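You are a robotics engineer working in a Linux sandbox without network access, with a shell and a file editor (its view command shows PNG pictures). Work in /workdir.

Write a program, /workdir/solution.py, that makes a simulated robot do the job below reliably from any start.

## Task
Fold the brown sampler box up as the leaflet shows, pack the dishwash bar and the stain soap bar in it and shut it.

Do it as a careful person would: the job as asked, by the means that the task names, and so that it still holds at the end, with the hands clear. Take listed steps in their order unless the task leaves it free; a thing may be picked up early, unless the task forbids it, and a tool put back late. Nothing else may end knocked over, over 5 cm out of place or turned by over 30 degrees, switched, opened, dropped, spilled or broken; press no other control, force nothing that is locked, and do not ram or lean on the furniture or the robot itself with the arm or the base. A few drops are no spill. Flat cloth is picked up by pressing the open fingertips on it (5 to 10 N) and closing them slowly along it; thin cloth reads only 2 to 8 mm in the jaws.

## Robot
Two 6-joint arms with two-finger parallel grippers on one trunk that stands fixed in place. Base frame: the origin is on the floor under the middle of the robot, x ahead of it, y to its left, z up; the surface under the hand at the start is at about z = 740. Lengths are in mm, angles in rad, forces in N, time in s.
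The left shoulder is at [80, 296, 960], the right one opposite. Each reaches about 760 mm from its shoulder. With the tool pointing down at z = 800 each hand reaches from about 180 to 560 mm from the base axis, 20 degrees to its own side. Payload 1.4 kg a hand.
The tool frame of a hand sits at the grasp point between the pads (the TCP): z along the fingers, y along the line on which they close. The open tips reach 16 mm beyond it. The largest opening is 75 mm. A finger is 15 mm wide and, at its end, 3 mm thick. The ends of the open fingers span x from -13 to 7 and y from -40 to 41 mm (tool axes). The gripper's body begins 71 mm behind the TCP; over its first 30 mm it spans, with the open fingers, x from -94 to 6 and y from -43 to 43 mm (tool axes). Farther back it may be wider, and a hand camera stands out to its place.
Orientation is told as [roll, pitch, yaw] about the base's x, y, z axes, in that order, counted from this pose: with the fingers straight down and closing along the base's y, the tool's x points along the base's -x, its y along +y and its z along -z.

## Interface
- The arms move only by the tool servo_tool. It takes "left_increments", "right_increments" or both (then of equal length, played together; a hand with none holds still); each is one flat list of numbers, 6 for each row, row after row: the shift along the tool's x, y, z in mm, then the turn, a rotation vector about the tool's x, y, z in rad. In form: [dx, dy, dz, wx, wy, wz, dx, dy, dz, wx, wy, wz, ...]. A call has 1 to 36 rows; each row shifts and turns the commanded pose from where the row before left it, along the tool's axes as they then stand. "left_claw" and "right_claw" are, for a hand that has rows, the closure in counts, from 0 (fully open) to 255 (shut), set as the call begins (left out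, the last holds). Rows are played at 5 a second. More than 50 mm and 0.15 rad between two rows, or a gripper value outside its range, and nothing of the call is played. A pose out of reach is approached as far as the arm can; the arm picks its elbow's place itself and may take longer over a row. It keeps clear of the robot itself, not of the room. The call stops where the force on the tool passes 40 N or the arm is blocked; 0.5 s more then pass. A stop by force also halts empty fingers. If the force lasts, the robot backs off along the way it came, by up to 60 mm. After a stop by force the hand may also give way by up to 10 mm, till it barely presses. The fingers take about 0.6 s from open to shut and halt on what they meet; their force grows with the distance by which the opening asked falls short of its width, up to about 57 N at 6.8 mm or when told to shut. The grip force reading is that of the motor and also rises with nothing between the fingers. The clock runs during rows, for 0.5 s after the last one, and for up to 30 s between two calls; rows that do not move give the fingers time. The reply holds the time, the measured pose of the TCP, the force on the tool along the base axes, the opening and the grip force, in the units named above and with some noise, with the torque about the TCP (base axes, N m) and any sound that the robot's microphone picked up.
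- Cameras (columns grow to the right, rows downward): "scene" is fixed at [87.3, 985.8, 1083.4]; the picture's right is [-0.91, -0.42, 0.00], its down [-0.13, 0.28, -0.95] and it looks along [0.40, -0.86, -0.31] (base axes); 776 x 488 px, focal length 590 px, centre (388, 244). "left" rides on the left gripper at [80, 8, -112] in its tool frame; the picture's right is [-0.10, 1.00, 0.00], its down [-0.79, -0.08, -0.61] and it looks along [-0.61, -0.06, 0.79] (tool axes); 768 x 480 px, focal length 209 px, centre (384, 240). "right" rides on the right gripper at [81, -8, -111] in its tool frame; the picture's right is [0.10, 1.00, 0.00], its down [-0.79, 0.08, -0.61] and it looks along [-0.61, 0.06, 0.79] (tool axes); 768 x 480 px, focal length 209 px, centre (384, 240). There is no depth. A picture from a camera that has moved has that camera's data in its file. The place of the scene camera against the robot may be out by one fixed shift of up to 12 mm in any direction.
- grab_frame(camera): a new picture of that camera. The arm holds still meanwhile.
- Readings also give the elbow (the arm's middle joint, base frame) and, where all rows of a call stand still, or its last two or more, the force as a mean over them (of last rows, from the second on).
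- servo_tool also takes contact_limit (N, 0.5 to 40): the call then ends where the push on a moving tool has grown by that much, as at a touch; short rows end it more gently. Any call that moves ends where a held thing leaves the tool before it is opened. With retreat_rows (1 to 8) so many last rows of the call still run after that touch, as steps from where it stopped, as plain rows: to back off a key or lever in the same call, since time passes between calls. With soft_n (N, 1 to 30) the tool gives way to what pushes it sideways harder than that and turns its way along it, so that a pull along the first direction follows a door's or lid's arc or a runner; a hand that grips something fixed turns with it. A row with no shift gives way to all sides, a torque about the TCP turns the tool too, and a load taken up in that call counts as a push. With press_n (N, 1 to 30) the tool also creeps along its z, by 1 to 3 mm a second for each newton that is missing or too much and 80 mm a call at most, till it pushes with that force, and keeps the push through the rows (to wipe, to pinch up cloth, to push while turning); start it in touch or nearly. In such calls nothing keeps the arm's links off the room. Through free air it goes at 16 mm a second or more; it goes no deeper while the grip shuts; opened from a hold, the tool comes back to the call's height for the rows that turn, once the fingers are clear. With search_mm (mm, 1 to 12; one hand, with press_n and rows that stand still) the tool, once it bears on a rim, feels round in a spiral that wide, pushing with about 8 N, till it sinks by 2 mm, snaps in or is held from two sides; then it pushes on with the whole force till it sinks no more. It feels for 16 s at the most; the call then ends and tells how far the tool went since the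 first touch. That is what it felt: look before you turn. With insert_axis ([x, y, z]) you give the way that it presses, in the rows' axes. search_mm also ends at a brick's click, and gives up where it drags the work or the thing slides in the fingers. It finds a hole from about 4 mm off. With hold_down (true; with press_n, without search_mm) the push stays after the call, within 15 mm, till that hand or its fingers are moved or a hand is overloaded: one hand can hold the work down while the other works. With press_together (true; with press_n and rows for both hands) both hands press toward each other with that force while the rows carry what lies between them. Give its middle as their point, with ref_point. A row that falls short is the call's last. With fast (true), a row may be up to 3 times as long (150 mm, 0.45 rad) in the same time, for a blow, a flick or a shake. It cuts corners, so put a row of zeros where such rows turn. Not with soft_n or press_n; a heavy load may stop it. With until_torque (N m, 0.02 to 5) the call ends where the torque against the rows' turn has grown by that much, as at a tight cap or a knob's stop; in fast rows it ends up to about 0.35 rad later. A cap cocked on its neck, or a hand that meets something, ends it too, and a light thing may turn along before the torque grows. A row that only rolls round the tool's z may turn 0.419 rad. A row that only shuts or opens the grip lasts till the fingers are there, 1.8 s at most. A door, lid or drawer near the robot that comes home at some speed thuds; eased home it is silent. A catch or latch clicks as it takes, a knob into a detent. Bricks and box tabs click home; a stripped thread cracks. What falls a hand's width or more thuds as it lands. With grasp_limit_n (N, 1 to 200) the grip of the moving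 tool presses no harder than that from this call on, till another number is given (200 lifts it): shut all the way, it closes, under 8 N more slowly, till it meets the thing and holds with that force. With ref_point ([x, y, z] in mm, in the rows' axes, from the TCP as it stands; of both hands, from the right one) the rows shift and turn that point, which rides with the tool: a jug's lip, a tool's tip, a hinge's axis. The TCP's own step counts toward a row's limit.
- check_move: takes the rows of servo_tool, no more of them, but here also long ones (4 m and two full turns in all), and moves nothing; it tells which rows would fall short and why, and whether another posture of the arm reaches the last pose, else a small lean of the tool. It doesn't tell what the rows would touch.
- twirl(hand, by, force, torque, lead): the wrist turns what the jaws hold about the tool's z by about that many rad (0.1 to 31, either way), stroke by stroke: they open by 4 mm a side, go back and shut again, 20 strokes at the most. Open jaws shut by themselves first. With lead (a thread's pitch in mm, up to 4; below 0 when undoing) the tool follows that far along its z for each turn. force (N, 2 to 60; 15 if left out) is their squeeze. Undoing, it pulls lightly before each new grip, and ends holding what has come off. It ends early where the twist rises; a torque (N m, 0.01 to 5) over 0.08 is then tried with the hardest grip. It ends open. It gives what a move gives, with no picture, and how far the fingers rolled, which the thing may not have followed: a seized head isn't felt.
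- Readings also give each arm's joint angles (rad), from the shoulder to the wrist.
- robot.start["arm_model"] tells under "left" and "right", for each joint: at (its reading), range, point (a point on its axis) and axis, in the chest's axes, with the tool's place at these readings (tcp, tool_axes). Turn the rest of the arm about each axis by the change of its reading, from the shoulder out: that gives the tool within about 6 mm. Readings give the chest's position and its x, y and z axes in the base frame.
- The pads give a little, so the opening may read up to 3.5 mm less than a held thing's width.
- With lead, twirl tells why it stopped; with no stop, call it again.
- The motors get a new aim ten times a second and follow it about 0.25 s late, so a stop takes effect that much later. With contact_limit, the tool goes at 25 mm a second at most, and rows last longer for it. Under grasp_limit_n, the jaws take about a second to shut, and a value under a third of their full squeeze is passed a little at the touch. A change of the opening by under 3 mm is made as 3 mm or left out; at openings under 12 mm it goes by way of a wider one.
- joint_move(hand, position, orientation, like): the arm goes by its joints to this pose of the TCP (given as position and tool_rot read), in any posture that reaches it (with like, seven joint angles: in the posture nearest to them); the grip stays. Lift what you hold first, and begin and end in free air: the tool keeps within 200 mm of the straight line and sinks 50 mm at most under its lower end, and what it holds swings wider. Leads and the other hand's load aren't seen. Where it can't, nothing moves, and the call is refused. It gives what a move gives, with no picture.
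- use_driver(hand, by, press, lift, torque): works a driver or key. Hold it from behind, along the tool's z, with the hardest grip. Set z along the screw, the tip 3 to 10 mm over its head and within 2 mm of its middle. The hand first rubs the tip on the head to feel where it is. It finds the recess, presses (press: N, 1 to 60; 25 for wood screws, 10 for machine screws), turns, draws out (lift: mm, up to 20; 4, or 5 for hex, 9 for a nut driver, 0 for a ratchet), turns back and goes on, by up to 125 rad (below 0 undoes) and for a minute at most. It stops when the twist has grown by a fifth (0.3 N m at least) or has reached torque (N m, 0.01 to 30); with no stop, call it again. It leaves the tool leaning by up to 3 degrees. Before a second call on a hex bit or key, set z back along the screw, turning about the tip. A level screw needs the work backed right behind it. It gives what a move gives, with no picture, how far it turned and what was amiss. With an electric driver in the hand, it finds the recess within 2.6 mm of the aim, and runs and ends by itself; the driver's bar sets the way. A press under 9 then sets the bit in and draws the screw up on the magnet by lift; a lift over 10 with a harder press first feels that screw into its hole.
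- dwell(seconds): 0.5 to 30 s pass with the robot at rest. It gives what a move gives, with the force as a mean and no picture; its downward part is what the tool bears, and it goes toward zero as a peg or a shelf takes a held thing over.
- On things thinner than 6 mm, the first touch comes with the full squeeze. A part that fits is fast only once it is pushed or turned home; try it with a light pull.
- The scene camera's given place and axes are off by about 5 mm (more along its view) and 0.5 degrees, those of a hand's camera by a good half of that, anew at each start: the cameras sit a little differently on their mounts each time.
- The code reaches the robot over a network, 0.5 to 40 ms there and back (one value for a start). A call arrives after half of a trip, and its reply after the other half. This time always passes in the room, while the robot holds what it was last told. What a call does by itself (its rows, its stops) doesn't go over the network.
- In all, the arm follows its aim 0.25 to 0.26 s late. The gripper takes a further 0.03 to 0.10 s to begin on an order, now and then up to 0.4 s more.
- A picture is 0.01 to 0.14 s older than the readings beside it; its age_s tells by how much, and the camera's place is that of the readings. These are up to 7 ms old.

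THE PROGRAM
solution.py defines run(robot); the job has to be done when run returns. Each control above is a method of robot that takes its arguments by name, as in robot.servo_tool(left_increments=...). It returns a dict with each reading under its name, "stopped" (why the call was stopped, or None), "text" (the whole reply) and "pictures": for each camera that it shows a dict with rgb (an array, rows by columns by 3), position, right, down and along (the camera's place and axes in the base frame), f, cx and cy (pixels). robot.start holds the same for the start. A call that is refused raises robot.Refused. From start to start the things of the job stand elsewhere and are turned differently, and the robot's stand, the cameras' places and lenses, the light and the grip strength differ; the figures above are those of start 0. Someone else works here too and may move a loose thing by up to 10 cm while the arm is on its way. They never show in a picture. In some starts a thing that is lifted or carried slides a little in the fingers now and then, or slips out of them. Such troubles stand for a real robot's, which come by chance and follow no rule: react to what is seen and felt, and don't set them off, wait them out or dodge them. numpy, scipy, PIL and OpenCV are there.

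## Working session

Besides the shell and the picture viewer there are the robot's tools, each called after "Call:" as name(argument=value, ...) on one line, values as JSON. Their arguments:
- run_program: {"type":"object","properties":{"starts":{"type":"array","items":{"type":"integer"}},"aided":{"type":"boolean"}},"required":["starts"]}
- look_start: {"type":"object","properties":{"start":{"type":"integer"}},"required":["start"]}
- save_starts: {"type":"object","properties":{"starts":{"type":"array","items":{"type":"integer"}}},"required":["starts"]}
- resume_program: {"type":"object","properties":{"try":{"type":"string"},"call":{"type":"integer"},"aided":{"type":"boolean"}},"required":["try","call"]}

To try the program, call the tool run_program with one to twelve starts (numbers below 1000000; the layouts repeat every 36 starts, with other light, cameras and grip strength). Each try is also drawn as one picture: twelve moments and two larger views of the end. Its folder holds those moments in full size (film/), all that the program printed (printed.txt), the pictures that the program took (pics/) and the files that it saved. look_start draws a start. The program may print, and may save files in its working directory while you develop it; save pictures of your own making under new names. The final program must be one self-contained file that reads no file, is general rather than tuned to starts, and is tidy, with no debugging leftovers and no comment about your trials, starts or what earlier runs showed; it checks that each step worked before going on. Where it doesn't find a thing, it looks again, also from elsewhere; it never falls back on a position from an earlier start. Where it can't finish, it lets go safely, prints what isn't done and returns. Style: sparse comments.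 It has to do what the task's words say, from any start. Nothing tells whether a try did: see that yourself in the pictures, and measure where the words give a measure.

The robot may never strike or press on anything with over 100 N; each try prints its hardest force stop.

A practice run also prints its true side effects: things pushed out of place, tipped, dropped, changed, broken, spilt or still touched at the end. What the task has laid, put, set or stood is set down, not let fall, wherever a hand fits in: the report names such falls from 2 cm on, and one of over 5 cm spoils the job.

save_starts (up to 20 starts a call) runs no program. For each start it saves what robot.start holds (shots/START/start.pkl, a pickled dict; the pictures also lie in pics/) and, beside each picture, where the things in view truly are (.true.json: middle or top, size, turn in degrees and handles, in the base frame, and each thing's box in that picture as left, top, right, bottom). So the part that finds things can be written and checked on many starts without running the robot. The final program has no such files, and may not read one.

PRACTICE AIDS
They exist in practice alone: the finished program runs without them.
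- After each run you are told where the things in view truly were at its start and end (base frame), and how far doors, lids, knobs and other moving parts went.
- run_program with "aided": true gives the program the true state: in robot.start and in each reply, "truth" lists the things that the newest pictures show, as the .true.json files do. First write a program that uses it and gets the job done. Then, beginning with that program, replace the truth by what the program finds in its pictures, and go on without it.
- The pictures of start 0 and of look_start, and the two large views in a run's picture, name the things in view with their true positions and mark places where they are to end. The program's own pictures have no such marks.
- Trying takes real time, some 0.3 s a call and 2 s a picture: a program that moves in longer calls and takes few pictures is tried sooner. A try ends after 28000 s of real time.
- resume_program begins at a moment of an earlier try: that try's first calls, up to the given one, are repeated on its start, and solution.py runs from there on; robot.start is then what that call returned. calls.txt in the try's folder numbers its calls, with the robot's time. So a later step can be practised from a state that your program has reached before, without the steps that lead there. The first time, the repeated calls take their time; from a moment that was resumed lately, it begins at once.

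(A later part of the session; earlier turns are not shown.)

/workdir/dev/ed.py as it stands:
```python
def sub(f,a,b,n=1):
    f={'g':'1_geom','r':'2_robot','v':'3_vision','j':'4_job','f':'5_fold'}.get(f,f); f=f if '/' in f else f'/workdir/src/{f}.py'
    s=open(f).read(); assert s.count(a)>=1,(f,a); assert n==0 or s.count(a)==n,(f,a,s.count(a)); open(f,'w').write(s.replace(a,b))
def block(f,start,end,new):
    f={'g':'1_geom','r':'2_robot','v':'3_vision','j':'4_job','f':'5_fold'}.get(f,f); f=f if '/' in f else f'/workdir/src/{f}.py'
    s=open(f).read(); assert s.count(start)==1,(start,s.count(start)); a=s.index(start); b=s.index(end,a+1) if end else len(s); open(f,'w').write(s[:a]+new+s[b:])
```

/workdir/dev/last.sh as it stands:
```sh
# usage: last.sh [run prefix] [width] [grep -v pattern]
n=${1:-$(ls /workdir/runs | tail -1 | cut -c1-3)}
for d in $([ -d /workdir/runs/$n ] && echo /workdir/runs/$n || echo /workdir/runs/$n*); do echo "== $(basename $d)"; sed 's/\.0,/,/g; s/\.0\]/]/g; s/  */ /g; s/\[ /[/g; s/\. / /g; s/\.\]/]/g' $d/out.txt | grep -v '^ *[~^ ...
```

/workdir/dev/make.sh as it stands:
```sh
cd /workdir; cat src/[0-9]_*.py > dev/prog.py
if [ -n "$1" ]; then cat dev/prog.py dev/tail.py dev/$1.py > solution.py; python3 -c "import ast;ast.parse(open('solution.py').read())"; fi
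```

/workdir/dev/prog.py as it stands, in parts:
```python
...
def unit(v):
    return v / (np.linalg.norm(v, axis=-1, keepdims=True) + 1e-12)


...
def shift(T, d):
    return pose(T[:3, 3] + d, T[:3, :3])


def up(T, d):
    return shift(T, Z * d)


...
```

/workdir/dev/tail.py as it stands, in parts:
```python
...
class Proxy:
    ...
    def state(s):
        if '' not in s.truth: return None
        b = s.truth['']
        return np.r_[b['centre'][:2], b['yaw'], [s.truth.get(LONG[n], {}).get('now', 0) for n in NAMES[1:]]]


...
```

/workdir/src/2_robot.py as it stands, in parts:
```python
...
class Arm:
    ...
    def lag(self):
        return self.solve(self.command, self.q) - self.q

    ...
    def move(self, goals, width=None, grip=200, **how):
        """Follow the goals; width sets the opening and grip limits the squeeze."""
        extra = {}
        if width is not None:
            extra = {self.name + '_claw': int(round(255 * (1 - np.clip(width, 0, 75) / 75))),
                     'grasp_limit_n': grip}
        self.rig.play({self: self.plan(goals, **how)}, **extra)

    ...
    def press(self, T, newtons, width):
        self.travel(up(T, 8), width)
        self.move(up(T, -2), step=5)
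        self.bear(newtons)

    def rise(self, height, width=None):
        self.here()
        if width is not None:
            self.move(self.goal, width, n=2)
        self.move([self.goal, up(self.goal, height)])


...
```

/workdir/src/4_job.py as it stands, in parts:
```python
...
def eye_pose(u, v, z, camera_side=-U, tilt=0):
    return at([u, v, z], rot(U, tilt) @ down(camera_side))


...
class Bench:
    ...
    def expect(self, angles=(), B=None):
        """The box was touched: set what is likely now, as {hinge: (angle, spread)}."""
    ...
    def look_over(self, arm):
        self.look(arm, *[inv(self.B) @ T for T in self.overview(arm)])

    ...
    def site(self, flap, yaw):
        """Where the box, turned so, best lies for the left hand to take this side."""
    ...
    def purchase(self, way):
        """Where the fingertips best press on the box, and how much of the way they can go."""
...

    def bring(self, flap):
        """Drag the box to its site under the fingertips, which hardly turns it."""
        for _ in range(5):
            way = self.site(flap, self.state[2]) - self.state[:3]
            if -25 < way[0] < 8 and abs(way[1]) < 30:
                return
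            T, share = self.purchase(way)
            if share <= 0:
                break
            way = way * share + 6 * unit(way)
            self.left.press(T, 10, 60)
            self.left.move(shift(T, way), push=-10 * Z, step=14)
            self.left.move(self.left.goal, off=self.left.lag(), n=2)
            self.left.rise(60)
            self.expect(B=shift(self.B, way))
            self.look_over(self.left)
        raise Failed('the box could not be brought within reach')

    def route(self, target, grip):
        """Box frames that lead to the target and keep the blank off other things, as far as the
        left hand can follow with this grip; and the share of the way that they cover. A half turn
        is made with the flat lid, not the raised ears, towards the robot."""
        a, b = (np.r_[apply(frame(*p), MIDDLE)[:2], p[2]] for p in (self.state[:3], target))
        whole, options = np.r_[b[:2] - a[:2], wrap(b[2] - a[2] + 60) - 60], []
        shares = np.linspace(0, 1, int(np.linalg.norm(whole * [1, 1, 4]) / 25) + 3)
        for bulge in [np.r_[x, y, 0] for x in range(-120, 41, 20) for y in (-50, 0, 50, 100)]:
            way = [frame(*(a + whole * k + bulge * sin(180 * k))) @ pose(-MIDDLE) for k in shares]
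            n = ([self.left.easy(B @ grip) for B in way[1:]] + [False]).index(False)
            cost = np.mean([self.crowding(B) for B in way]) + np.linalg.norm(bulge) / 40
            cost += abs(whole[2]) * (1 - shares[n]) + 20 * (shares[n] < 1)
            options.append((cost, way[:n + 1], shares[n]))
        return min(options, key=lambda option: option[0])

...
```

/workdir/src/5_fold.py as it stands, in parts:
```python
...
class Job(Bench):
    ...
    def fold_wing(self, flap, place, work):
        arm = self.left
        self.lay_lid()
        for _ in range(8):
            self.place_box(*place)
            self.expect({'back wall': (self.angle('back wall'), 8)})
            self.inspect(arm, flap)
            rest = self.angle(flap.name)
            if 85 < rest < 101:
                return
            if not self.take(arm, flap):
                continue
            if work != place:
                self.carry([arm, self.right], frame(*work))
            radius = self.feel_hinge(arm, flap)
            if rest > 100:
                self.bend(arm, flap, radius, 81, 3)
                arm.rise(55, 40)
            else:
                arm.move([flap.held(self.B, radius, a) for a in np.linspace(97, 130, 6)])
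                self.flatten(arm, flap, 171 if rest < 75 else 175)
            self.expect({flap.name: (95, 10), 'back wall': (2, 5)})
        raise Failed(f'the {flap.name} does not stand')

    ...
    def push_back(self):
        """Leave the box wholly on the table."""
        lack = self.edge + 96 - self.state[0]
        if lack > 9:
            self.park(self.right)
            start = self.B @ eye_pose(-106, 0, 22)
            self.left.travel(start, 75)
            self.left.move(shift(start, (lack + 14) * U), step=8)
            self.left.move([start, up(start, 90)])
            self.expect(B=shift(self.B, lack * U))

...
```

```bash
cd /workdir && grep -h '  slip' runs/05[4-8]_*/out.txt runs/06[13]_*/out.txt | sed 's/:.*//' | sort | uniq -c; grep -l 'slip.*\(pack\|carry\|bend\)' runs/0[56]*/out.txt; grep -h 'heard' runs/05[4-8]_*/out.txt runs/06[13]_*/out.txt | sed 's/:[0-9]*$//' | sort | uniq -c;  sh dev/last.sh 063_start55 140 | sed -n '/MARK fold_lid/,$p'; sh dev/last.sh 057_start30 140 | sed -n '/MARK fold_lid/,/MARK pack/p'
```

```text
     56   slip fold_front>roll_front
      1   slip fold_lid>fold_wing
     89   slip take>pinch
     36    heard: click, click fold_front>roll_front
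      1    heard: click, click roll_front>rise
MARK fold_lid c743 t1100 pics128 real786 cpu40 mem188
L55 c748 t1105 look_inside q0.94 [362 37 0] e[-4.1 1.2 -0.4] 
bar dish [460 -260 38] err [-2.2 -4 0.8] c 752
bar stai [452 -392 160] err [-1.2 -0.1 -0.2] c 756
pack [460 -260 38] 34 True
L56 c771 t1138 look_inside q0.94 [364 35 0] e[-2.6 0.1 -0.6] TOP88(-6)
bar stai [452 -392 160] err [-1.2 -0.1 -0.2] c 775
pack [452 -392 160] -34 True
L57 c790 t1169 look_inside q0.86 [360 37 0] e[-6.8 1.2 -0.6] RS89(+12) LF90(+10) FW90(-5) TOP88(-6) RW95(+9)
MARK pack c790 t1169 pics140 real821 cpu42 mem198
L58 c794 t1175 shut q0.93 [364 35 -1] e[-2.2 -0.8 -1 ] LF90(+6) RW95(+16)
L59 c819 t1213 shut q0.96 [360 35 0] e[-5.9 -0.3 -0 ] RB90(-6) RF90(+11) IN92(+6) BK88(+1) LID91(+1) FL89(-1) /0.95
MARK shut c819 t1213 pics144 real843 cpu44 mem198
MARK push_back c824 t1223 pics144 real847 cpu44 mem198
END RS89 LS91 RB90 LB90 RF90 LF90 FW90 TOP88 IN92 BK88 LID91 RW95 LW94 FL88
MARK end c830 t1232 pics144 real850 cpu44 mem198
MARK fold_lid c679 t998 pics126 real793 cpu37 mem187
L47 c684 t1003 look_inside q0.94 [355 38 0] e[-2 -0.7 0.9] RF90(+7) LF90(+7) FW90(-6) IN90(+10) RW96(+8)
bar dish [384 -264 148] err [3.8 -0.9 2.8] c 688
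bar stai [456 -392 92] err [-7.1 -35.5 82.8] c 692
pack [384 -264 148] 34 True
L48 c707 t1036 look_inside q0.93 [355 38 0] e[-1.6 -0.2 0.8] FW90(-7) IN90(+11) RW96(+8)
bar stai [456 -392 96] err [-7.1 -35.5 86.8] c 711
pack [456 -392 96] -34 False
L49 c721 t1065 look_inside q0.92 [354 37 0] e[-2.9 -1 1 ] RF90(+7) IN90(+11)
bar stai [496 -336 26] err [5.4 -1.1 -2.2] c 725
pack [496 -336 26] -34 True
L50 c740 t1092 look_inside q0.92 [352 38 -1] e[-2.1 0.7 0.3] FW90(-8) IN90(+11) RW96(+9)
MARK pack c740 t1092 pics142 real846 cpu41 mem198
```

View /workdir/runs/063_start55/film.png

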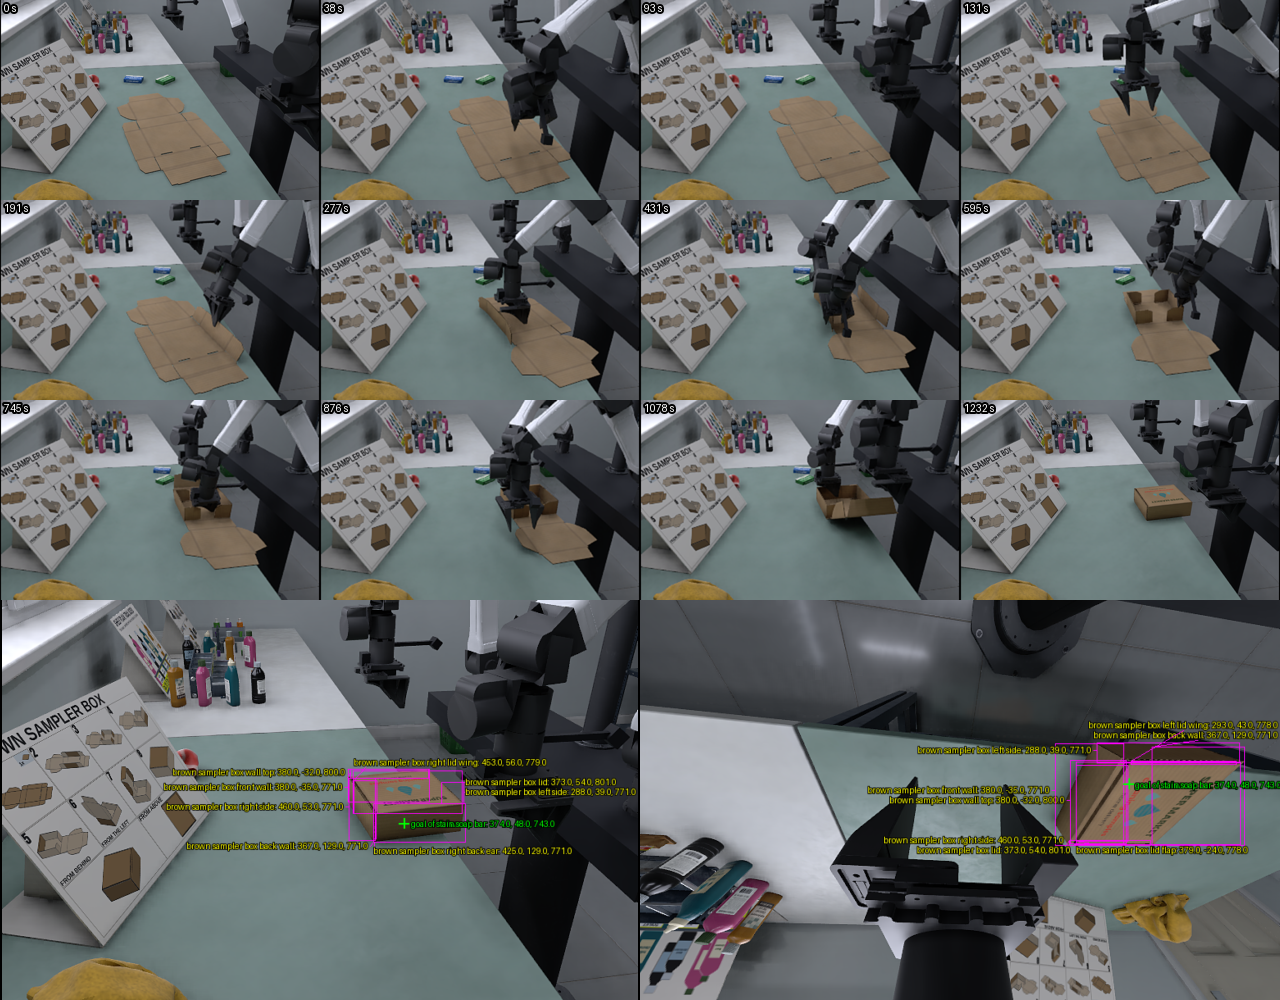

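```bash
cd /workdir && python3 - <<'E'
import sys; sys.path.insert(0,'dev')
from ed import *
f='src/5_fold.py'
sub(f, '''        """Leave the box wholly on the table."""''', '''        """Leave the box wholly on the table. The push rises, to ease its side over the edge."""''')
sub(f, "eye_pose(-106, 0, 22)", "eye_pose(-108, 0, 12)")
sub(f, """            self.left.move(shift(start, (lack + 14) * U), step=8)
            self.left.move([start, up(start, 90)])
""", """            self.left.move(shift(start, (lack + 12) * U + 22 * Z), step=6)
            self.left.move([up(start, 16), up(start, 100)], step=12)
""")
sub(f, "            if 85 < rest < 101:", "            if 85 < rest < 98:")
sub(f, "            if rest > 100:", "            if rest > 90:")
sub(f, "171 if rest < 75 else 175", "170 if rest < 75 else 174")
f='src/4_job.py'
block(f, "    def bring(self, flap):", "    def route(", '''    def bring(self, flap):
        """Drag the box towards its site under the fingertips, which hardly turns it."""
        for _ in range(5):
            start = self.state[:3]
            way = self.site(flap, start[2]) - start
            T, share = self.purchase(way)
            if share <= 0 or -25 < way[0] < 8 and abs(way[1]) < 30:
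                return
            way = way * share + 6 * unit(way)
            self.left.press(T, 10, 60)
            self.left.move(shift(T, way), push=-10 * Z, step=14)
            self.left.move(self.left.goal, off=self.left.lag(), n=2)
            self.left.rise(60)
            self.expect(B=shift(self.B, way))
            self.look_over(self.left)
            if np.linalg.norm((self.state[:3] - start)[:2]) < 4:
                return

''')
E
sh dev/make.sh m1
```

```text
(no output)
```

Call:
run_program(starts=[41,58,60,61,62,63,64,65,67,68], aided=true)

```text
start 41: the program ran to its end; ended at 1168 s after 821 calls; force stops 1, the hardest at 40 N; side effects: none; picture: runs/064_start41/film.png
truly, at the start (base frame, mm): brown sampler box middle [489.0, 118.0, 741.0], turned 41.0 degrees; dishwash bar middle [348.0, -279.0, 749.0], turned -180.0 degrees; brown sampler box inside top [487.0, 119.0, 743.0], turned 41.0 degrees; stain soap bar middle [540.0, -249.0, 749.0], turned -45.0 degrees; brown sampler box lid flap middle [279.0, 356.0, 741.0], turned to 0.0 degrees (shut 90.0, open 0.0); brown sampler box right lid wing middle [422.0, 352.0, 741.0], turned to 0.0 degrees (shut 90.0, open 0.0); brown sampler box lid middle [346.0, 280.0, 741.0], turned to -0.0 degrees (shut 90.0, open 0.0); brown sampler box left lid wing middle [265.0, 214.0, 741.0], turned to 0.0 degrees (shut 90.0, open 0.0); brown sampler box back wall middle [415.0, 201.0, 741.0], turned to -0.0 degrees (shut 90.0, open 0.0); brown sampler box right back ear middle [504.0, 275.0, 741.0], turned to 0.0 degrees (shut 90.0, open 0.0); brown sampler box left front ear middle [473.0, -39.0, 741.0], turned to -0.0 degrees (shut 90.0, open 0.0); brown sampler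 box left back ear middle [331.0, 123.0, 741.0], turned to 0.0 degrees (shut 90.0, open 0.0); brown sampler box left side middle [402.0, 42.0, 741.0], turned to 0.0 degrees (shut 90.0, open 0.0); brown sampler box right side middle [576.0, 194.0, 741.0], turned to -0.0 degrees (shut 90.0, open 0.0)
truly, at the end (base frame, mm): brown sampler box middle [376.0, 52.0, 741.0], turned 3.0 degrees; dishwash bar middle [407.0, 55.0, 752.0], turned -88.0 degrees; brown sampler box inside top [376.0, 54.0, 743.0], turned 3.0 degrees; stain soap bar middle [340.0, 48.0, 752.0], turned 92.0 degrees; brown sampler box wall top middle [381.0, -26.0, 800.0], turned to 88.5 degrees (shut 90.0, open 0.0); brown sampler box front wall middle [381.0, -29.0, 771.0], turned to 89.5 degrees (shut 90.0, open 0.0); brown sampler box lid flap middle [380.0, -18.0, 779.0], turned to 89.0 degrees (shut 90.0, open 0.0); brown sampler box inner wall middle [380.0, -22.0, 771.0], turned to 90.7 degrees (shut 90.0, open 0.0); brown sampler box left back ear middle [315.0, 127.0, 770.0], turned to 89.7 degrees (shut 90.0, open 0.0); brown sampler box back wall middle [371.0, 135.0, 771.0], turned to 87.7 degrees (shut 90.0, open 0.0); brown sampler box right back ear middle [428.0, 134.0, 771.0], turned to 89.5 degrees (shut 90.0, open 0.0); brown sampler box left lid wing middle [295.0, 51.0, 779.0], turned to 94.2 degrees (shut 90.0, open 0.0); brown sampler box left side middle [290.0, 47.0, 771.0], turned to 91.3 degrees (shut 90.0, open 0.0); brown sampler box lid middle [375.0, 60.0, 802.0], turned to 90.6 degrees (shut 90.0, open 0.0); brown sampler box right lid wing middle [455.0, 60.0, 779.0], turned to 95.2 degrees (shut 90.0, open 0.0); brown sampler box right side middle [462.0, 58.0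, 771.0], turned to 89.4 degrees (shut 90.0, open 0.0)
truly, parts that move: brown sampler box lid flap turns from 90 (shut) to 0 (open) degrees: 0 at the start, 0 to 136.3 on the way, 89 at the end; brown sampler box right lid wing turns from 90 (shut) to 0 (open) degrees: 0 at the start, 0 to 162.3 on the way, 95.2 at the end; brown sampler box lid turns from 90 (shut) to 0 (open) degrees: -0 at the start, -2.5 to 92.7 on the way, 90.6 at the end; brown sampler box left lid wing turns from 90 (shut) to 0 (open) degrees: 0 at the start, 0 to 160.3 on the way, 94.2 at the end; brown sampler box back wall turns from 90 (shut) to 0 (open) degrees: -0 at the start, -2.3 to 90.4 on the way, 87.7 at the end; brown sampler box right back ear turns from 90 (shut) to 0 (open) degrees: 0 at the start, -23.9 to 172.1 on the way, 89.5 at the end; brown sampler box left front ear turns from 90 (shut) to 0 (open) degrees: -0 at the start, -25.6 to 172.1 on the way, 89.6 at the end; brown sampler box left back ear turns from 90 (shut) to 0 (open) degrees: 0 at the start, -25.9 to 172.1 on the way, 89.7 at the end

start 58: the program ran to its end; ended at 1175 s after 786 calls; force stops 0; side effects: none; picture: runs/064_start58/film.png
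truly, at the start (base frame, mm): brown sampler box middle [478.0, 284.0, 741.0], turned -171.0 degrees; dishwash bar middle [455.0, -285.0, 749.0], turned -163.0 degrees; brown sampler box inside top [479.0, 283.0, 743.0], turned -171.0 degrees; stain soap bar middle [597.0, -274.0, 749.0], turned 5.0 degrees; brown sampler box right back ear middle [381.0, 160.0, 741.0], turned to 0.0 degrees (shut 90.0, open 0.0); brown sampler box right side middle [364.0, 266.0, 741.0], turned to -0.0 degrees (shut 90.0, open 0.0); brown sampler box back wall middle [496.0, 175.0, 741.0], turned to -0.0 degrees (shut 90.0, open 0.0); brown sampler box right lid wing middle [410.0, 51.0, 741.0], turned to 0.0 degrees (shut 90.0, open 0.0); brown sampler box right front ear middle [347.0, 372.0, 741.0], turned to -0.0 degrees (shut 90.0, open 0.0); brown sampler box lid middle [513.0, 71.0, 741.0], turned to 0.0 degrees (shut 90.0, open 0.0); brown sampler box front wall middle [461.0, 394.0, 741.0], turned to -0.0 degrees (shut 90.0, open 0.0); brown sampler box left back ear middle [609.0, 196.0, 741.0], turned to 0.0 degrees (shut 90.0, open 0.0); brown sampler box wall top middle [456.0, 426.0, 741.0], turned to -0.0 degrees (shut 90.0, open 0.0); brown sampler box left side middle [593.0, 303.0, 741.0], turned to -0.0 degrees (shut 90.0, open 0.0); brown sampler box lid flap middle [529.0, -29.0, 741.0], turned to 0.0 degrees (shut 90.0, open 0.0); brown sampler box left lid wing middle [616.0, 84.0, 741.0], turned to 0.0 degrees (shut 90.0, open 0.0)
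truly, at the end (base frame, mm): brown sampler box middle [416.0, 13.0, 741.0], turned -1.0 degrees; dishwash bar middle [447.0, 9.0, 752.0], turned -91.0 degrees; brown sampler box inside top [416.0, 15.0, 743.0], turned -1.0 degrees; stain soap bar middle [379.0, 9.0, 752.0], turned 91.0 degrees; brown sampler box left front ear middle [358.0, -65.0, 770.0], turned to 89.6 degrees (shut 90.0, open 0.0); brown sampler box wall top middle [415.0, -66.0, 800.0], turned to 86.2 degrees (shut 90.0, open 0.0); brown sampler box front wall middle [415.0, -69.0, 771.0], turned to 89.5 degrees (shut 90.0, open 0.0); brown sampler box inner wall middle [415.0, -62.0, 771.0], turned to 93.0 degrees (shut 90.0, open 0.0); brown sampler box lid flap middle [415.0, -57.0, 778.0], turned to 88.7 degrees (shut 90.0, open 0.0); brown sampler box left back ear middle [361.0, 92.0, 770.0], turned to 89.6 degrees (shut 90.0, open 0.0); brown sampler box back wall middle [418.0, 96.0, 771.0], turned to 87.8 degrees (shut 90.0, open 0.0); brown sampler box left side middle [330.0, 14.0, 771.0], turned to 91.3 degrees (shut 90.0, open 0.0); brown sampler box left lid wing middle [336.0, 18.0, 779.0], turned to 94.7 degrees (shut 90.0, open 0.0); brown sampler box right back ear middle [475.0, 90.0, 771.0], turned to 89.5 degrees (shut 90.0, open 0.0); brown sampler box lid middle [416.0, 20.0, 801.0], turned to 91.0 degrees (shut 90.0, open 0.0); brown sampler box right lid wing middle [495.0, 15.0, 779.0], turned to 97.8 degrees (shut 90.0, open 0.0)
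truly, parts that move: brown sampler box right back ear turns from 90 (shut) to 0 (open) degrees: 0 at the start, -23.7 to 172.1 on the way, 89.5 at the end; brown sampler box right side turns from 90 (shut) to 0 (open) degrees: -0 at the start, -0 to 146.3 on the way, 89.3 at the end; brown sampler box back wall turns from 90 (shut) to 0 (open) degrees: -0 at the start, -2.3 to 90.4 on the way, 87.8 at the end; brown sampler box right lid wing turns from 90 (shut) to 0 (open) degrees: 0 at the start, 0 to 166.7 on the way, 97.8 at the end; brown sampler box right front ear turns from 90 (shut) to 0 (open) degrees: -0 at the start, -23.4 to 172.1 on the way, 89.6 at the end; brown sampler box lid turns from 90 (shut) to 0 (open) degrees: 0 at the start, -2.5 to 92 on the way, 91 at the end; brown sampler box front wall turns from 90 (shut) to 0 (open) degrees: -0 at the start, -0.3 to 90.5 on the way, 89.5 at the end; brown sampler box left back ear turns from 90 (shut) to 0 (open) degrees: 0 at the start, -23.8 to 172.1 on the way, 89.6 at the end

start 60: the program ran to its end; ended at 1139 s after 775 calls; force stops 0; side effects: none; picture: runs/064_start60/film.png
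truly, at the start (base frame, mm): brown sampler box middle [461.0, 190.0, 741.0], turned -173.0 degrees; dishwash bar middle [347.0, -257.0, 749.0], turned -45.0 degrees; brown sampler box inside top [461.0, 189.0, 743.0], turned -173.0 degrees; stain soap bar middle [503.0, -266.0, 749.0], turned 109.0 degrees; brown sampler box right front ear middle [333.0, 283.0, 741.0], turned to -0.0 degrees (shut 90.0, open 0.0); brown sampler box inner wall middle [439.0, 364.0, 741.0], turned to 0.0 degrees (shut 90.0, open 0.0); brown sampler box wall top middle [443.0, 333.0, 741.0], turned to -0.0 degrees (shut 90.0, open 0.0); brown sampler box front wall middle [447.0, 300.0, 741.0], turned to -0.0 degrees (shut 90.0, open 0.0); brown sampler box right side middle [346.0, 176.0, 741.0], turned to -0.0 degrees (shut 90.0, open 0.0); trial disinfectant bottle middle [510.0, -805.0, 806.0], turned 40.0 degrees; brown sampler box left front ear middle [562.0, 312.0, 741.0], turned to -0.0 degrees (shut 90.0, open 0.0); trial toilet cleaner bottle middle [595.0, -794.0, 815.0], turned -70.0 degrees; brown sampler box left side middle [575.0, 205.0, 741.0], turned to -0.0 degrees (shut 90.0, open 0.0); brown sampler box right back ear middle [359.0, 69.0, 741.0], turned to 0.0 degrees (shut 90.0, open 0.0)
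truly, at the end (base frame, mm): brown sampler box middle [363.0, 49.0, 741.0], turned 2.0 degrees; dishwash bar middle [391.0, 50.0, 752.0], turned 92.0 degrees; brown sampler box inside top [363.0, 50.0, 743.0], turned 2.0 degrees; stain soap bar middle [326.0, 47.0, 752.0], turned -87.0 degrees; brown sampler box wall top middle [366.0, -30.0, 800.0], turned to 89.6 degrees (shut 90.0, open 0.0); brown sampler box front wall middle [366.0, -33.0, 771.0], turned to 89.5 degrees (shut 90.0, open 0.0); brown sampler box inner wall middle [366.0, -26.0, 771.0], turned to 89.7 degrees (shut 90.0, open 0.0); brown sampler box lid flap middle [366.0, -21.0, 776.0], turned to 88.1 degrees (shut 90.0, open 0.0); brown sampler box left back ear middle [302.0, 125.0, 771.0], turned to 89.5 degrees (shut 90.0, open 0.0); brown sampler box back wall middle [359.0, 131.0, 771.0], turned to 87.8 degrees (shut 90.0, open 0.0); brown sampler box right back ear middle [417.0, 130.0, 771.0], turned to 89.5 degrees (shut 90.0, open 0.0); brown sampler box left side middle [276.0, 45.0, 771.0], turned to 89.2 degrees (shut 90.0, open 0.0); brown sampler box left lid wing middle [282.0, 49.0, 778.0], turned to 93.3 degrees (shut 90.0, open 0.0); brown sampler box lid middle [362.0, 56.0, 800.0], turned to 91.7 degrees (shut 90.0, open 0.0); brown sampler box right lid wing middle [443.0, 56.0, 778.0], turned to 95.0 degrees (shut 90.0, open 0.0); brown sampler box right side middle [450.0, 52.0, 771.0], turned to 89.3 degrees (shut 90.0, open 0.0)
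truly, parts that move: brown sampler box right front ear turns from 90 (shut) to 0 (open) degrees: -0 at the start, -24.1 to 172.1 on the way, 89.6 at the end; brown sampler box inner wall turns from 90 (shut) to 0 (open) degrees: 0 at the start, 0 to 127.5 on the way, 89.7 at the end; brown sampler box wall top turns from 90 (shut) to 0 (open) degrees: -0 at the start, -1.5 to 90.9 on the way, 89.6 at the end; brown sampler box front wall turns from 90 (shut) to 0 (open) degrees: -0 at the start, -0.2 to 90.5 on the way, 89.5 at the end; brown sampler box right side turns from 90 (shut) to 0 (open) degrees: -0 at the start, -0 to 146.6 on the way, 89.3 at the end; brown sampler box left front ear turns from 90 (shut) to 0 (open) degrees: -0 at the start, -23.6 to 172.1 on the way, 89.6 at the end; brown sampler box left side turns from 90 (shut) to 0 (open) degrees: -0 at the start, -0 to 146.4 on the way, 89.2 at the end; brown sampler box right back ear turns from 90 (shut) to 0 (open) degrees: 0 at the start, -24.4 to 172.1 on the way, 89.5 at the end

start 61: the program ran to its end; ended at 1118 s after 763 calls; force stops 0; side effects: none; picture: runs/064_start61/film.png
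truly, at the start (base frame, mm): brown sampler box middle [410.0, 338.0, 741.0], turned -168.0 degrees; dishwash bar middle [290.0, -161.0, 749.0], turned 107.0 degrees; brown sampler box inside top [410.0, 336.0, 743.0], turned -168.0 degrees; stain soap bar middle [415.0, -163.0, 749.0], turned -130.0 degrees; brown sampler box right lid wing middle [354.0, 101.0, 741.0], turned to 0.0 degrees (shut 90.0, open 0.0); brown sampler box right back ear middle [319.0, 209.0, 741.0], turned to 0.0 degrees (shut 90.0, open 0.0); brown sampler box right side middle [297.0, 314.0, 741.0], turned to -0.0 degrees (shut 90.0, open 0.0); brown sampler box back wall middle [433.0, 230.0, 741.0], turned to -0.0 degrees (shut 90.0, open 0.0); brown sampler box lid flap middle [476.0, 28.0, 741.0], turned to 0.0 degrees (shut 90.0, open 0.0); brown sampler box lid middle [455.0, 126.0, 741.0], turned to 0.0 degrees (shut 90.0, open 0.0); brown sampler box right front ear middle [274.0, 419.0, 741.0], turned to -0.0 degrees (shut 90.0, open 0.0); brown sampler box front wall middle [387.0, 446.0, 741.0], turned to -0.0 degrees (shut 90.0, open 0.0); brown sampler box wall top middle [380.0, 478.0, 741.0], turned to -0.0 degrees (shut 90.0, open 0.0); brown sampler box left back ear middle [545.0, 257.0, 741.0], turned to 0.0 degrees (shut 90.0, open 0.0); brown sampler box left side middle [523.0, 362.0, 741.0], turned to -0.0 degrees (shut 90.0, open 0.0); brown sampler box inner wall middle [373.0, 509.0, 741.0], turned to 0.0 degrees (shut 90.0, open 0.0)
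truly, at the end (base frame, mm): brown sampler box middle [354.0, 40.0, 741.0], turned 2.0 degrees; dishwash bar middle [386.0, 39.0, 752.0], turned -88.0 degrees; brown sampler box inside top [354.0, 42.0, 743.0], turned 2.0 degrees; stain soap bar middle [319.0, 33.0, 752.0], turned -89.0 degrees; brown sampler box wall top middle [357.0, -39.0, 800.0], turned to 88.3 degrees (shut 90.0, open 0.0); brown sampler box left front ear middle [299.0, -40.0, 771.0], turned to 89.6 degrees (shut 90.0, open 0.0); brown sampler box front wall middle [357.0, -42.0, 771.0], turned to 89.5 degrees (shut 90.0, open 0.0); brown sampler box inner wall middle [357.0, -35.0, 771.0], turned to 91.0 degrees (shut 90.0, open 0.0); brown sampler box lid flap middle [357.0, -30.0, 776.0], turned to 87.8 degrees (shut 90.0, open 0.0); brown sampler box left back ear middle [294.0, 116.0, 771.0], turned to 89.5 degrees (shut 90.0, open 0.0); brown sampler box back wall middle [351.0, 123.0, 771.0], turned to 87.8 degrees (shut 90.0, open 0.0); brown sampler box right back ear middle [409.0, 120.0, 771.0], turned to 89.5 degrees (shut 90.0, open 0.0); brown sampler box left side middle [267.0, 37.0, 771.0], turned to 89.3 degrees (shut 90.0, open 0.0); brown sampler box left lid wing middle [273.0, 41.0, 777.0], turned to 92.8 degrees (shut 90.0, open 0.0); brown sampler box lid middle [354.0, 47.0, 800.0], turned to 92.0 degrees (shut 90.0, open 0.0); brown sampler box right lid wing middle [434.0, 46.0, 777.0], turned to 95.3 degrees (shut 90.0, open 0.0)
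truly, parts that move: brown sampler box right lid wing turns from 90 (shut) to 0 (open) degrees: 0 at the start, 0 to 162.4 on the way, 95.3 at the end; brown sampler box right back ear turns from 90 (shut) to 0 (open) degrees: 0 at the start, -23.3 to 172.1 on the way, 89.5 at the end; brown sampler box right side turns from 90 (shut) to 0 (open) degrees: -0 at the start, -0 to 146.2 on the way, 89.3 at the end; brown sampler box back wall turns from 90 (shut) to 0 (open) degrees: -0 at the start, -2.3 to 90.4 on the way, 87.8 at the end; brown sampler box lid flap turns from 90 (shut) to 0 (open) degrees: 0 at the start, 0 to 136 on the way, 87.8 at the end; brown sampler box lid turns from 90 (shut) to 0 (open) degrees: 0 at the start, -2.5 to 92 on the way, 92 at the end; brown sampler box right front ear turns from 90 (shut) to 0 (open) degrees: -0 at the start, -23 to 172.1 on the way, 89.6 at the end; brown sampler box front wall turns from 90 (shut) to 0 (open) degrees: -0 at the start, -0.2 to 90.5 on the way, 89.5 at the end

start 62: the program ran to its end; ended at 1121 s after 766 calls; force stops 1, the hardest at 40 N; side effects: none; picture: runs/064_start62/film.png
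truly, at the start (base frame, mm): brown sampler box middle [472.0, 278.0, 741.0], turned -28.0 degrees; dishwash bar middle [397.0, -185.0, 749.0], turned -65.0 degrees; brown sampler box inside top [472.0, 279.0, 743.0], turned -28.0 degrees; stain soap bar middle [546.0, -237.0, 749.0], turned 43.0 degrees; brown sampler box left front ear middle [319.0, 236.0, 741.0], turned to -0.0 degrees (shut 90.0, open 0.0); brown sampler box wall top middle [405.0, 151.0, 741.0], turned to -0.0 degrees (shut 90.0, open 0.0); brown sampler box front wall middle [420.0, 180.0, 741.0], turned to -0.0 degrees (shut 90.0, open 0.0); brown sampler box inner wall middle [390.0, 123.0, 741.0], turned to 0.0 degrees (shut 90.0, open 0.0); brown sampler box left side middle [369.0, 331.0, 741.0], turned to -0.0 degrees (shut 90.0, open 0.0); brown sampler box right front ear middle [524.0, 129.0, 741.0], turned to -0.0 degrees (shut 90.0, open 0.0); brown sampler box right side middle [574.0, 224.0, 741.0], turned to -0.0 degrees (shut 90.0, open 0.0); brown sampler box left back ear middle [419.0, 427.0, 741.0], turned to 0.0 degrees (shut 90.0, open 0.0); brown sampler box back wall middle [523.0, 376.0, 741.0], turned to -0.0 degrees (shut 90.0, open 0.0); brown sampler box right back ear middle [624.0, 320.0, 741.0], turned to 0.0 degrees (shut 90.0, open 0.0); brown sampler box left lid wing middle [481.0, 521.0, 741.0], turned to 0.0 degrees (shut 90.0, open 0.0); brown sampler box lid middle [572.0, 469.0, 741.0], turned to 0.0 degrees (shut 90.0, open 0.0)
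truly, at the end (base frame, mm): brown sampler box middle [356.0, 42.0, 741.0], turned 0.0 degrees; dishwash bar middle [388.0, 43.0, 752.0], turned 90.0 degrees; brown sampler box inside top [356.0, 44.0, 743.0], turned 0.0 degrees; stain soap bar middle [320.0, 41.0, 752.0], turned 92.0 degrees; brown sampler box wall top middle [356.0, -36.0, 800.0], turned to 88.8 degrees (shut 90.0, open 0.0); brown sampler box left front ear middle [299.0, -36.0, 771.0], turned to 89.6 degrees (shut 90.0, open 0.0); brown sampler box front wall middle [356.0, -40.0, 771.0], turned to 89.5 degrees (shut 90.0, open 0.0); brown sampler box inner wall middle [356.0, -33.0, 771.0], turned to 90.5 degrees (shut 90.0, open 0.0); brown sampler box lid flap middle [356.0, -28.0, 776.0], turned to 88.0 degrees (shut 90.0, open 0.0); brown sampler box left back ear middle [299.0, 121.0, 771.0], turned to 89.5 degrees (shut 90.0, open 0.0); brown sampler box back wall middle [356.0, 125.0, 771.0], turned to 87.8 degrees (shut 90.0, open 0.0); brown sampler box right back ear middle [414.0, 120.0, 771.0], turned to 89.5 degrees (shut 90.0, open 0.0); brown sampler box left side middle [269.0, 42.0, 771.0], turned to 89.3 degrees (shut 90.0, open 0.0); brown sampler box left lid wing middle [276.0, 46.0, 778.0], turned to 94.9 degrees (shut 90.0, open 0.0); brown sampler box lid middle [356.0, 49.0, 800.0], turned to 91.8 degrees (shut 90.0, open 0.0); brown sampler box right lid wing middle [436.0, 46.0, 778.0], turned to 95.8 degrees (shut 90.0, open 0.0)
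truly, parts that move: brown sampler box left front ear turns from 90 (shut) to 0 (open) degrees: -0 at the start, -24.5 to 172.1 on the way, 89.6 at the end; brown sampler box wall top turns from 90 (shut) to 0 (open) degrees: -0 at the start, -1.4 to 90.3 on the way, 88.8 at the end; brown sampler box front wall turns from 90 (shut) to 0 (open) degrees: -0 at the start, -0.2 to 90.5 on the way, 89.5 at the end; brown sampler box inner wall turns from 90 (shut) to 0 (open) degrees: 0 at the start, 0 to 127.2 on the way, 90.5 at the end; brown sampler box left side turns from 90 (shut) to 0 (open) degrees: -0 at the start, -0 to 146.8 on the way, 89.3 at the end; brown sampler box right front ear turns from 90 (shut) to 0 (open) degrees: -0 at the start, -26.7 to 172.1 on the way, 89.6 at the end; brown sampler box right side turns from 90 (shut) to 0 (open) degrees: -0 at the start, -0 to 147.4 on the way, 89.3 at the end; brown sampler box left back ear turns from 90 (shut) to 0 (open) degrees: 0 at the start, -24.8 to 172.1 on the way, 89.5 at the end

start 63: the program ran to its end; ended at 1252 s after 862 calls; force stops 0; side effects: none; picture: runs/064_start63/film.png
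truly, at the start (base frame, mm): brown sampler box middle [398.0, 155.0, 741.0], turned -14.0 degrees; dishwash bar middle [328.0, -309.0, 749.0], turned -22.0 degrees; brown sampler box inside top [399.0, 156.0, 743.0], turned -14.0 degrees; stain soap bar middle [515.0, -315.0, 749.0], turned 112.0 degrees; brown sampler box left lid wing middle [351.0, 393.0, 741.0], turned to 0.0 degrees (shut 90.0, open 0.0); brown sampler box left back ear middle [313.0, 288.0, 741.0], turned to 0.0 degrees (shut 90.0, open 0.0); brown sampler box lid middle [452.0, 364.0, 741.0], turned to 0.0 degrees (shut 90.0, open 0.0); brown sampler box lid flap middle [477.0, 462.0, 741.0], turned to 0.0 degrees (shut 90.0, open 0.0); brown sampler box back wall middle [426.0, 262.0, 741.0], turned to -0.0 degrees (shut 90.0, open 0.0); brown sampler box left side middle [286.0, 183.0, 741.0], turned to -0.0 degrees (shut 90.0, open 0.0); brown sampler box right lid wing middle [554.0, 342.0, 741.0], turned to 0.0 degrees (shut 90.0, open 0.0); trial disinfectant bottle middle [510.0, -855.0, 806.0], turned 40.0 degrees; brown sampler box right back ear middle [537.0, 231.0, 741.0], turned to 0.0 degrees (shut 90.0, open 0.0); brown sampler box left front ear middle [260.0, 79.0, 741.0], turned to -0.0 degrees (shut 90.0, open 0.0); trial toilet cleaner bottle middle [595.0, -844.0, 815.0], turned -70.0 degrees; brown sampler box right side middle [511.0, 126.0, 741.0], turned to -0.0 degrees (shut 90.0, open 0.0)
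truly, at the end (base frame, mm): brown sampler box middle [368.0, 32.0, 741.0], turned -1.0 degrees; dishwash bar middle [399.0, 25.0, 752.0], turned 88.0 degrees; brown sampler box inside top [368.0, 34.0, 743.0], turned -1.0 degrees; stain soap bar middle [333.0, 29.0, 752.0], turned -89.0 degrees; brown sampler box wall top middle [366.0, -46.0, 800.0], turned to 88.6 degrees (shut 90.0, open 0.0); brown sampler box front wall middle [366.0, -50.0, 771.0], turned to 89.5 degrees (shut 90.0, open 0.0); brown sampler box inner wall middle [367.0, -42.0, 771.0], turned to 90.7 degrees (shut 90.0, open 0.0); brown sampler box lid flap middle [367.0, -38.0, 772.0], turned to 86.7 degrees (shut 90.0, open 0.0); brown sampler box left back ear middle [312.0, 112.0, 771.0], turned to 89.5 degrees (shut 90.0, open 0.0); brown sampler box back wall middle [369.0, 115.0, 771.0], turned to 87.9 degrees (shut 90.0, open 0.0); brown sampler box right back ear middle [427.0, 110.0, 771.0], turned to 89.5 degrees (shut 90.0, open 0.0); brown sampler box left side middle [281.0, 34.0, 771.0], turned to 89.6 degrees (shut 90.0, open 0.0); brown sampler box left lid wing middle [287.0, 38.0, 776.0], turned to 92.5 degrees (shut 90.0, open 0.0); brown sampler box lid middle [368.0, 39.0, 798.0], turned to 93.1 degrees (shut 90.0, open 0.0); brown sampler box right lid wing middle [448.0, 35.0, 776.0], turned to 94.1 degrees (shut 90.0, open 0.0); brown sampler box right side middle [455.0, 31.0, 771.0], turned to 89.6 degrees (shut 90.0, open 0.0)
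truly, parts that move: brown sampler box left lid wing turns from 90 (shut) to 0 (open) degrees: 0 at the start, 0 to 157.9 on the way, 92.5 at the end; brown sampler box left back ear turns from 90 (shut) to 0 (open) degrees: 0 at the start, -24.6 to 172.1 on the way, 89.5 at the end; brown sampler box lid turns from 90 (shut) to 0 (open) degrees: 0 at the start, -1.6 to 93.5 on the way, 93.1 at the end; brown sampler box lid flap turns from 90 (shut) to 0 (open) degrees: 0 at the start, 0 to 136.8 on the way, 86.7 at the end; brown sampler box back wall turns from 90 (shut) to 0 (open) degrees: -0 at the start, -2.4 to 90.4 on the way, 87.9 at the end; brown sampler box left side turns from 90 (shut) to 0 (open) degrees: -0 at the start, -0 to 146.6 on the way, 89.6 at the end; brown sampler box right lid wing turns from 90 (shut) to 0 (open) degrees: 0 at the start, 0 to 160.7 on the way, 94.1 at the end; brown sampler box right back ear turns from 90 (shut) to 0 (open) degrees: 0 at the start, -27.2 to 172.1 on the way, 89.5 at the end

start 64: the program ran to its end; ended at 1079 s after 742 calls; force stops 0; side effects: none; picture: runs/064_start64/film.png
truly, at the start (base frame, mm): brown sampler box middle [392.0, 160.0, 741.0], turned -26.0 degrees; dishwash bar middle [308.0, -327.0, 749.0], turned -80.0 degrees; brown sampler box inside top [392.0, 162.0, 743.0], turned -26.0 degrees; stain soap bar middle [451.0, -291.0, 749.0], turned 14.0 degrees; brown sampler box front wall middle [344.0, 60.0, 741.0], turned to -0.0 degrees (shut 90.0, open 0.0); brown sampler box wall top middle [330.0, 31.0, 741.0], turned to -0.0 degrees (shut 90.0, open 0.0); brown sampler box left front ear middle [241.0, 113.0, 741.0], turned to -0.0 degrees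 (shut 90.0, open 0.0); brown sampler box inner wall middle [316.0, 2.0, 741.0], turned to 0.0 degrees (shut 90.0, open 0.0); brown sampler box left side middle [287.0, 210.0, 741.0], turned to -0.0 degrees (shut 90.0, open 0.0); brown sampler box right front ear middle [449.0, 13.0, 741.0], turned to -0.0 degrees (shut 90.0, open 0.0); brown sampler box right side middle [496.0, 110.0, 741.0], turned to -0.0 degrees (shut 90.0, open 0.0); brown sampler box back wall middle [440.0, 260.0, 741.0], turned to -0.0 degrees (shut 90.0, open 0.0); brown sampler box left back ear middle [334.0, 307.0, 741.0], turned to 0.0 degrees (shut 90.0, open 0.0); brown sampler box right back ear middle [542.0, 207.0, 741.0], turned to 0.0 degrees (shut 90.0, open 0.0); brown sampler box lid middle [485.0, 355.0, 741.0], turned to 0.0 degrees (shut 90.0, open 0.0); brown sampler box left lid wing middle [392.0, 403.0, 741.0], turned to 0.0 degrees (shut 90.0, open 0.0)
truly, at the end (base frame, mm): brown sampler box middle [356.0, 31.0, 741.0], turned -1.0 degrees; dishwash bar middle [388.0, 29.0, 752.0], turned 88.0 degrees; brown sampler box inside top [356.0, 33.0, 743.0], turned -1.0 degrees; stain soap bar middle [321.0, 26.0, 752.0], turned 88.0 degrees; brown sampler box wall top middle [355.0, -47.0, 800.0], turned to 86.6 degrees (shut 90.0, open 0.0); brown sampler box left front ear middle [297.0, -46.0, 771.0], turned to 89.6 degrees (shut 90.0, open 0.0); brown sampler box front wall middle [355.0, -50.0, 771.0], turned to 89.5 degrees (shut 90.0, open 0.0); brown sampler box inner wall middle [355.0, -43.0, 771.0], turned to 92.7 degrees (shut 90.0, open 0.0); brown sampler box lid flap middle [355.0, -39.0, 774.0], turned to 87.3 degrees (shut 90.0, open 0.0); brown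 sampler box left back ear middle [301.0, 111.0, 771.0], turned to 89.6 degrees (shut 90.0, open 0.0); brown sampler box back wall middle [358.0, 114.0, 771.0], turned to 87.9 degrees (shut 90.0, open 0.0); brown sampler box right back ear middle [415.0, 109.0, 771.0], turned to 89.5 degrees (shut 90.0, open 0.0); brown sampler box left side middle [270.0, 33.0, 771.0], turned to 89.4 degrees (shut 90.0, open 0.0); brown sampler box left lid wing middle [276.0, 37.0, 776.0], turned to 93.2 degrees (shut 90.0, open 0.0); brown sampler box lid middle [357.0, 38.0, 799.0], turned to 92.6 degrees (shut 90.0, open 0.0); brown sampler box right lid wing middle [436.0, 34.0, 776.0], turned to 95.3 degrees (shut 90.0, open 0.0)
truly, parts that move: brown sampler box front wall turns from 90 (shut) to 0 (open) degrees: -0 at the start, -0.3 to 90.5 on the way, 89.5 at the end; brown sampler box wall top turns from 90 (shut) to 0 (open) degrees: -0 at the start, -0.4 to 88 on the way, 86.6 at the end; brown sampler box left front ear turns from 90 (shut) to 0 (open) degrees: -0 at the start, -22 to 172.1 on the way, 89.6 at the end; brown sampler box inner wall turns from 90 (shut) to 0 (open) degrees: 0 at the start, -0.1 to 126.5 on the way, 92.7 at the end; brown sampler box left side turns from 90 (shut) to 0 (open) degrees: -0 at the start, -0 to 145.8 on the way, 89.4 at the end; brown sampler box right front ear turns from 90 (shut) to 0 (open) degrees: -0 at the start, -25 to 172.1 on the way, 89.6 at the end; brown sampler box right side turns from 90 (shut) to 0 (open) degrees: -0 at the start, -0 to 146.9 on the way, 89.4 at the end; brown sampler box back wall turns from 90 (shut) to 0 (open) degrees: -0 at the start, -2.2 to 90.4 on the way, 87.9 at the end

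start 65: the program ran to its end; ended at 1033 s after 710 calls; force stops 0; side effects: none; picture: runs/064_start65/film.png
truly, at the start (base frame, mm): brown sampler box middle [403.0, 181.0, 741.0], turned 10.0 degrees; dishwash bar middle [337.0, -228.0, 749.0], turned 128.0 degrees; brown sampler box inside top [403.0, 183.0, 743.0], turned 10.0 degrees; stain soap bar middle [487.0, -201.0, 749.0], turned -88.0 degrees; brown sampler box left side middle [289.0, 162.0, 741.0], turned to -0.0 degrees (shut 90.0, open 0.0); brown sampler box front wall middle [422.0, 72.0, 741.0], turned to -0.0 degrees (shut 90.0, open 0.0); brown sampler box left front ear middle [308.0, 56.0, 741.0], turned to -0.0 degrees (shut 90.0, open 0.0); brown sampler box back wall middle [384.0, 291.0, 741.0], turned to -0.0 degrees (shut 90.0, open 0.0); brown sampler box left back ear middle [271.0, 268.0, 741.0], turned to 0.0 degrees (shut 90.0, open 0.0); brown sampler box wall top middle [427.0, 40.0, 741.0], turned to -0.0 degrees (shut 90.0, open 0.0); brown sampler box right side middle [517.0, 201.0, 741.0], turned to -0.0 degrees (shut 90.0, open 0.0); brown sampler box inner wall middle [433.0, 9.0, 741.0], turned to 0.0 degrees (shut 90.0, open 0.0); brown sampler box right front ear middle [535.0, 95.0, 741.0], turned to -0.0 degrees (shut 90.0, open 0.0); brown sampler box right back ear middle [499.0, 307.0, 741.0], turned to 0.0 degrees (shut 90.0, open 0.0); brown sampler box lid middle [367.0, 395.0, 741.0], turned to 0.0 degrees (shut 90.0, open 0.0); brown sampler box left lid wing middle [263.0, 380.0, 741.0], turned to 0.0 degrees (shut 90.0, open 0.0)
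truly, at the end (base frame, mm): brown sampler box middle [352.0, 40.0, 741.0], turned 1.0 degrees; dishwash bar middle [387.0, 40.0, 752.0], turned -88.0 degrees; brown sampler box inside top [352.0, 42.0, 743.0], turned 1.0 degrees; stain soap bar middle [319.0, 38.0, 752.0], turned -89.0 degrees; brown sampler box wall top middle [354.0, -38.0, 800.0], turned to 88.6 degrees (shut 90.0, open 0.0); brown sampler box front wall middle [354.0, -42.0, 771.0], turned to 89.5 degrees (shut 90.0, open 0.0); brown sampler box inner wall middle [354.0, -34.0, 771.0], turned to 90.7 degrees (shut 90.0, open 0.0); brown sampler box lid flap middle [354.0, -30.0, 776.0], turned to 87.8 degrees (shut 90.0, open 0.0); brown sampler box left back ear middle [293.0, 117.0, 771.0], turned to 89.5 degrees (shut 90.0, open 0.0); brown sampler box back wall middle [350.0, 123.0, 771.0], turned to 87.8 degrees (shut 90.0, open 0.0); brown sampler box right back ear middle [408.0, 120.0, 771.0], turned to 89.5 degrees (shut 90.0, open 0.0); brown sampler box left side middle [265.0, 38.0, 771.0], turned to 89.3 degrees (shut 90.0, open 0.0); brown sampler box left lid wing middle [272.0, 42.0, 777.0], turned to 94.6 degrees (shut 90.0, open 0.0); brown sampler box lid middle [352.0, 47.0, 800.0], turned to 92.0 degrees (shut 90.0, open 0.0); brown sampler box right lid wing middle [432.0, 46.0, 777.0], turned to 95.0 degrees (shut 90.0, open 0.0); brown sampler box right side middle [439.0, 42.0, 771.0], turned to 89.3 degrees (shut 90.0, open 0.0)
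truly, parts that move: brown sampler box left side turns from 90 (shut) to 0 (open) degrees: -0 at the start, -0 to 147.2 on the way, 89.3 at the end; brown sampler box front wall turns from 90 (shut) to 0 (open) degrees: -0 at the start, -0.3 to 90.5 on the way, 89.5 at the end; brown sampler box left front ear turns from 90 (shut) to 0 (open) degrees: -0 at the start, -26 to 172.1 on the way, 89.6 at the end; brown sampler box back wall turns from 90 (shut) to 0 (open) degrees: -0 at the start, -2.3 to 90.4 on the way, 87.8 at the end; brown sampler box left back ear turns from 90 (shut) to 0 (open) degrees: 0 at the start, -26.3 to 172.1 on the way, 89.5 at the end; brown sampler box wall top turns from 90 (shut) to 0 (open) degrees: -0 at the start, -0.7 to 90.3 on the way, 88.6 at the end; brown sampler box right side turns from 90 (shut) to 0 (open) degrees: -0 at the start, -0 to 146.7 on the way, 89.3 at the end; brown sampler box inner wall turns from 90 (shut) to 0 (open) degrees: 0 at the start, -0.1 to 129.7 on the way, 90.7 at the end

start 67: the program ran to its end; ended at 1190 s after 788 calls; force stops 1, the hardest at 40 N; side effects: none; picture: runs/064_start67/film.png
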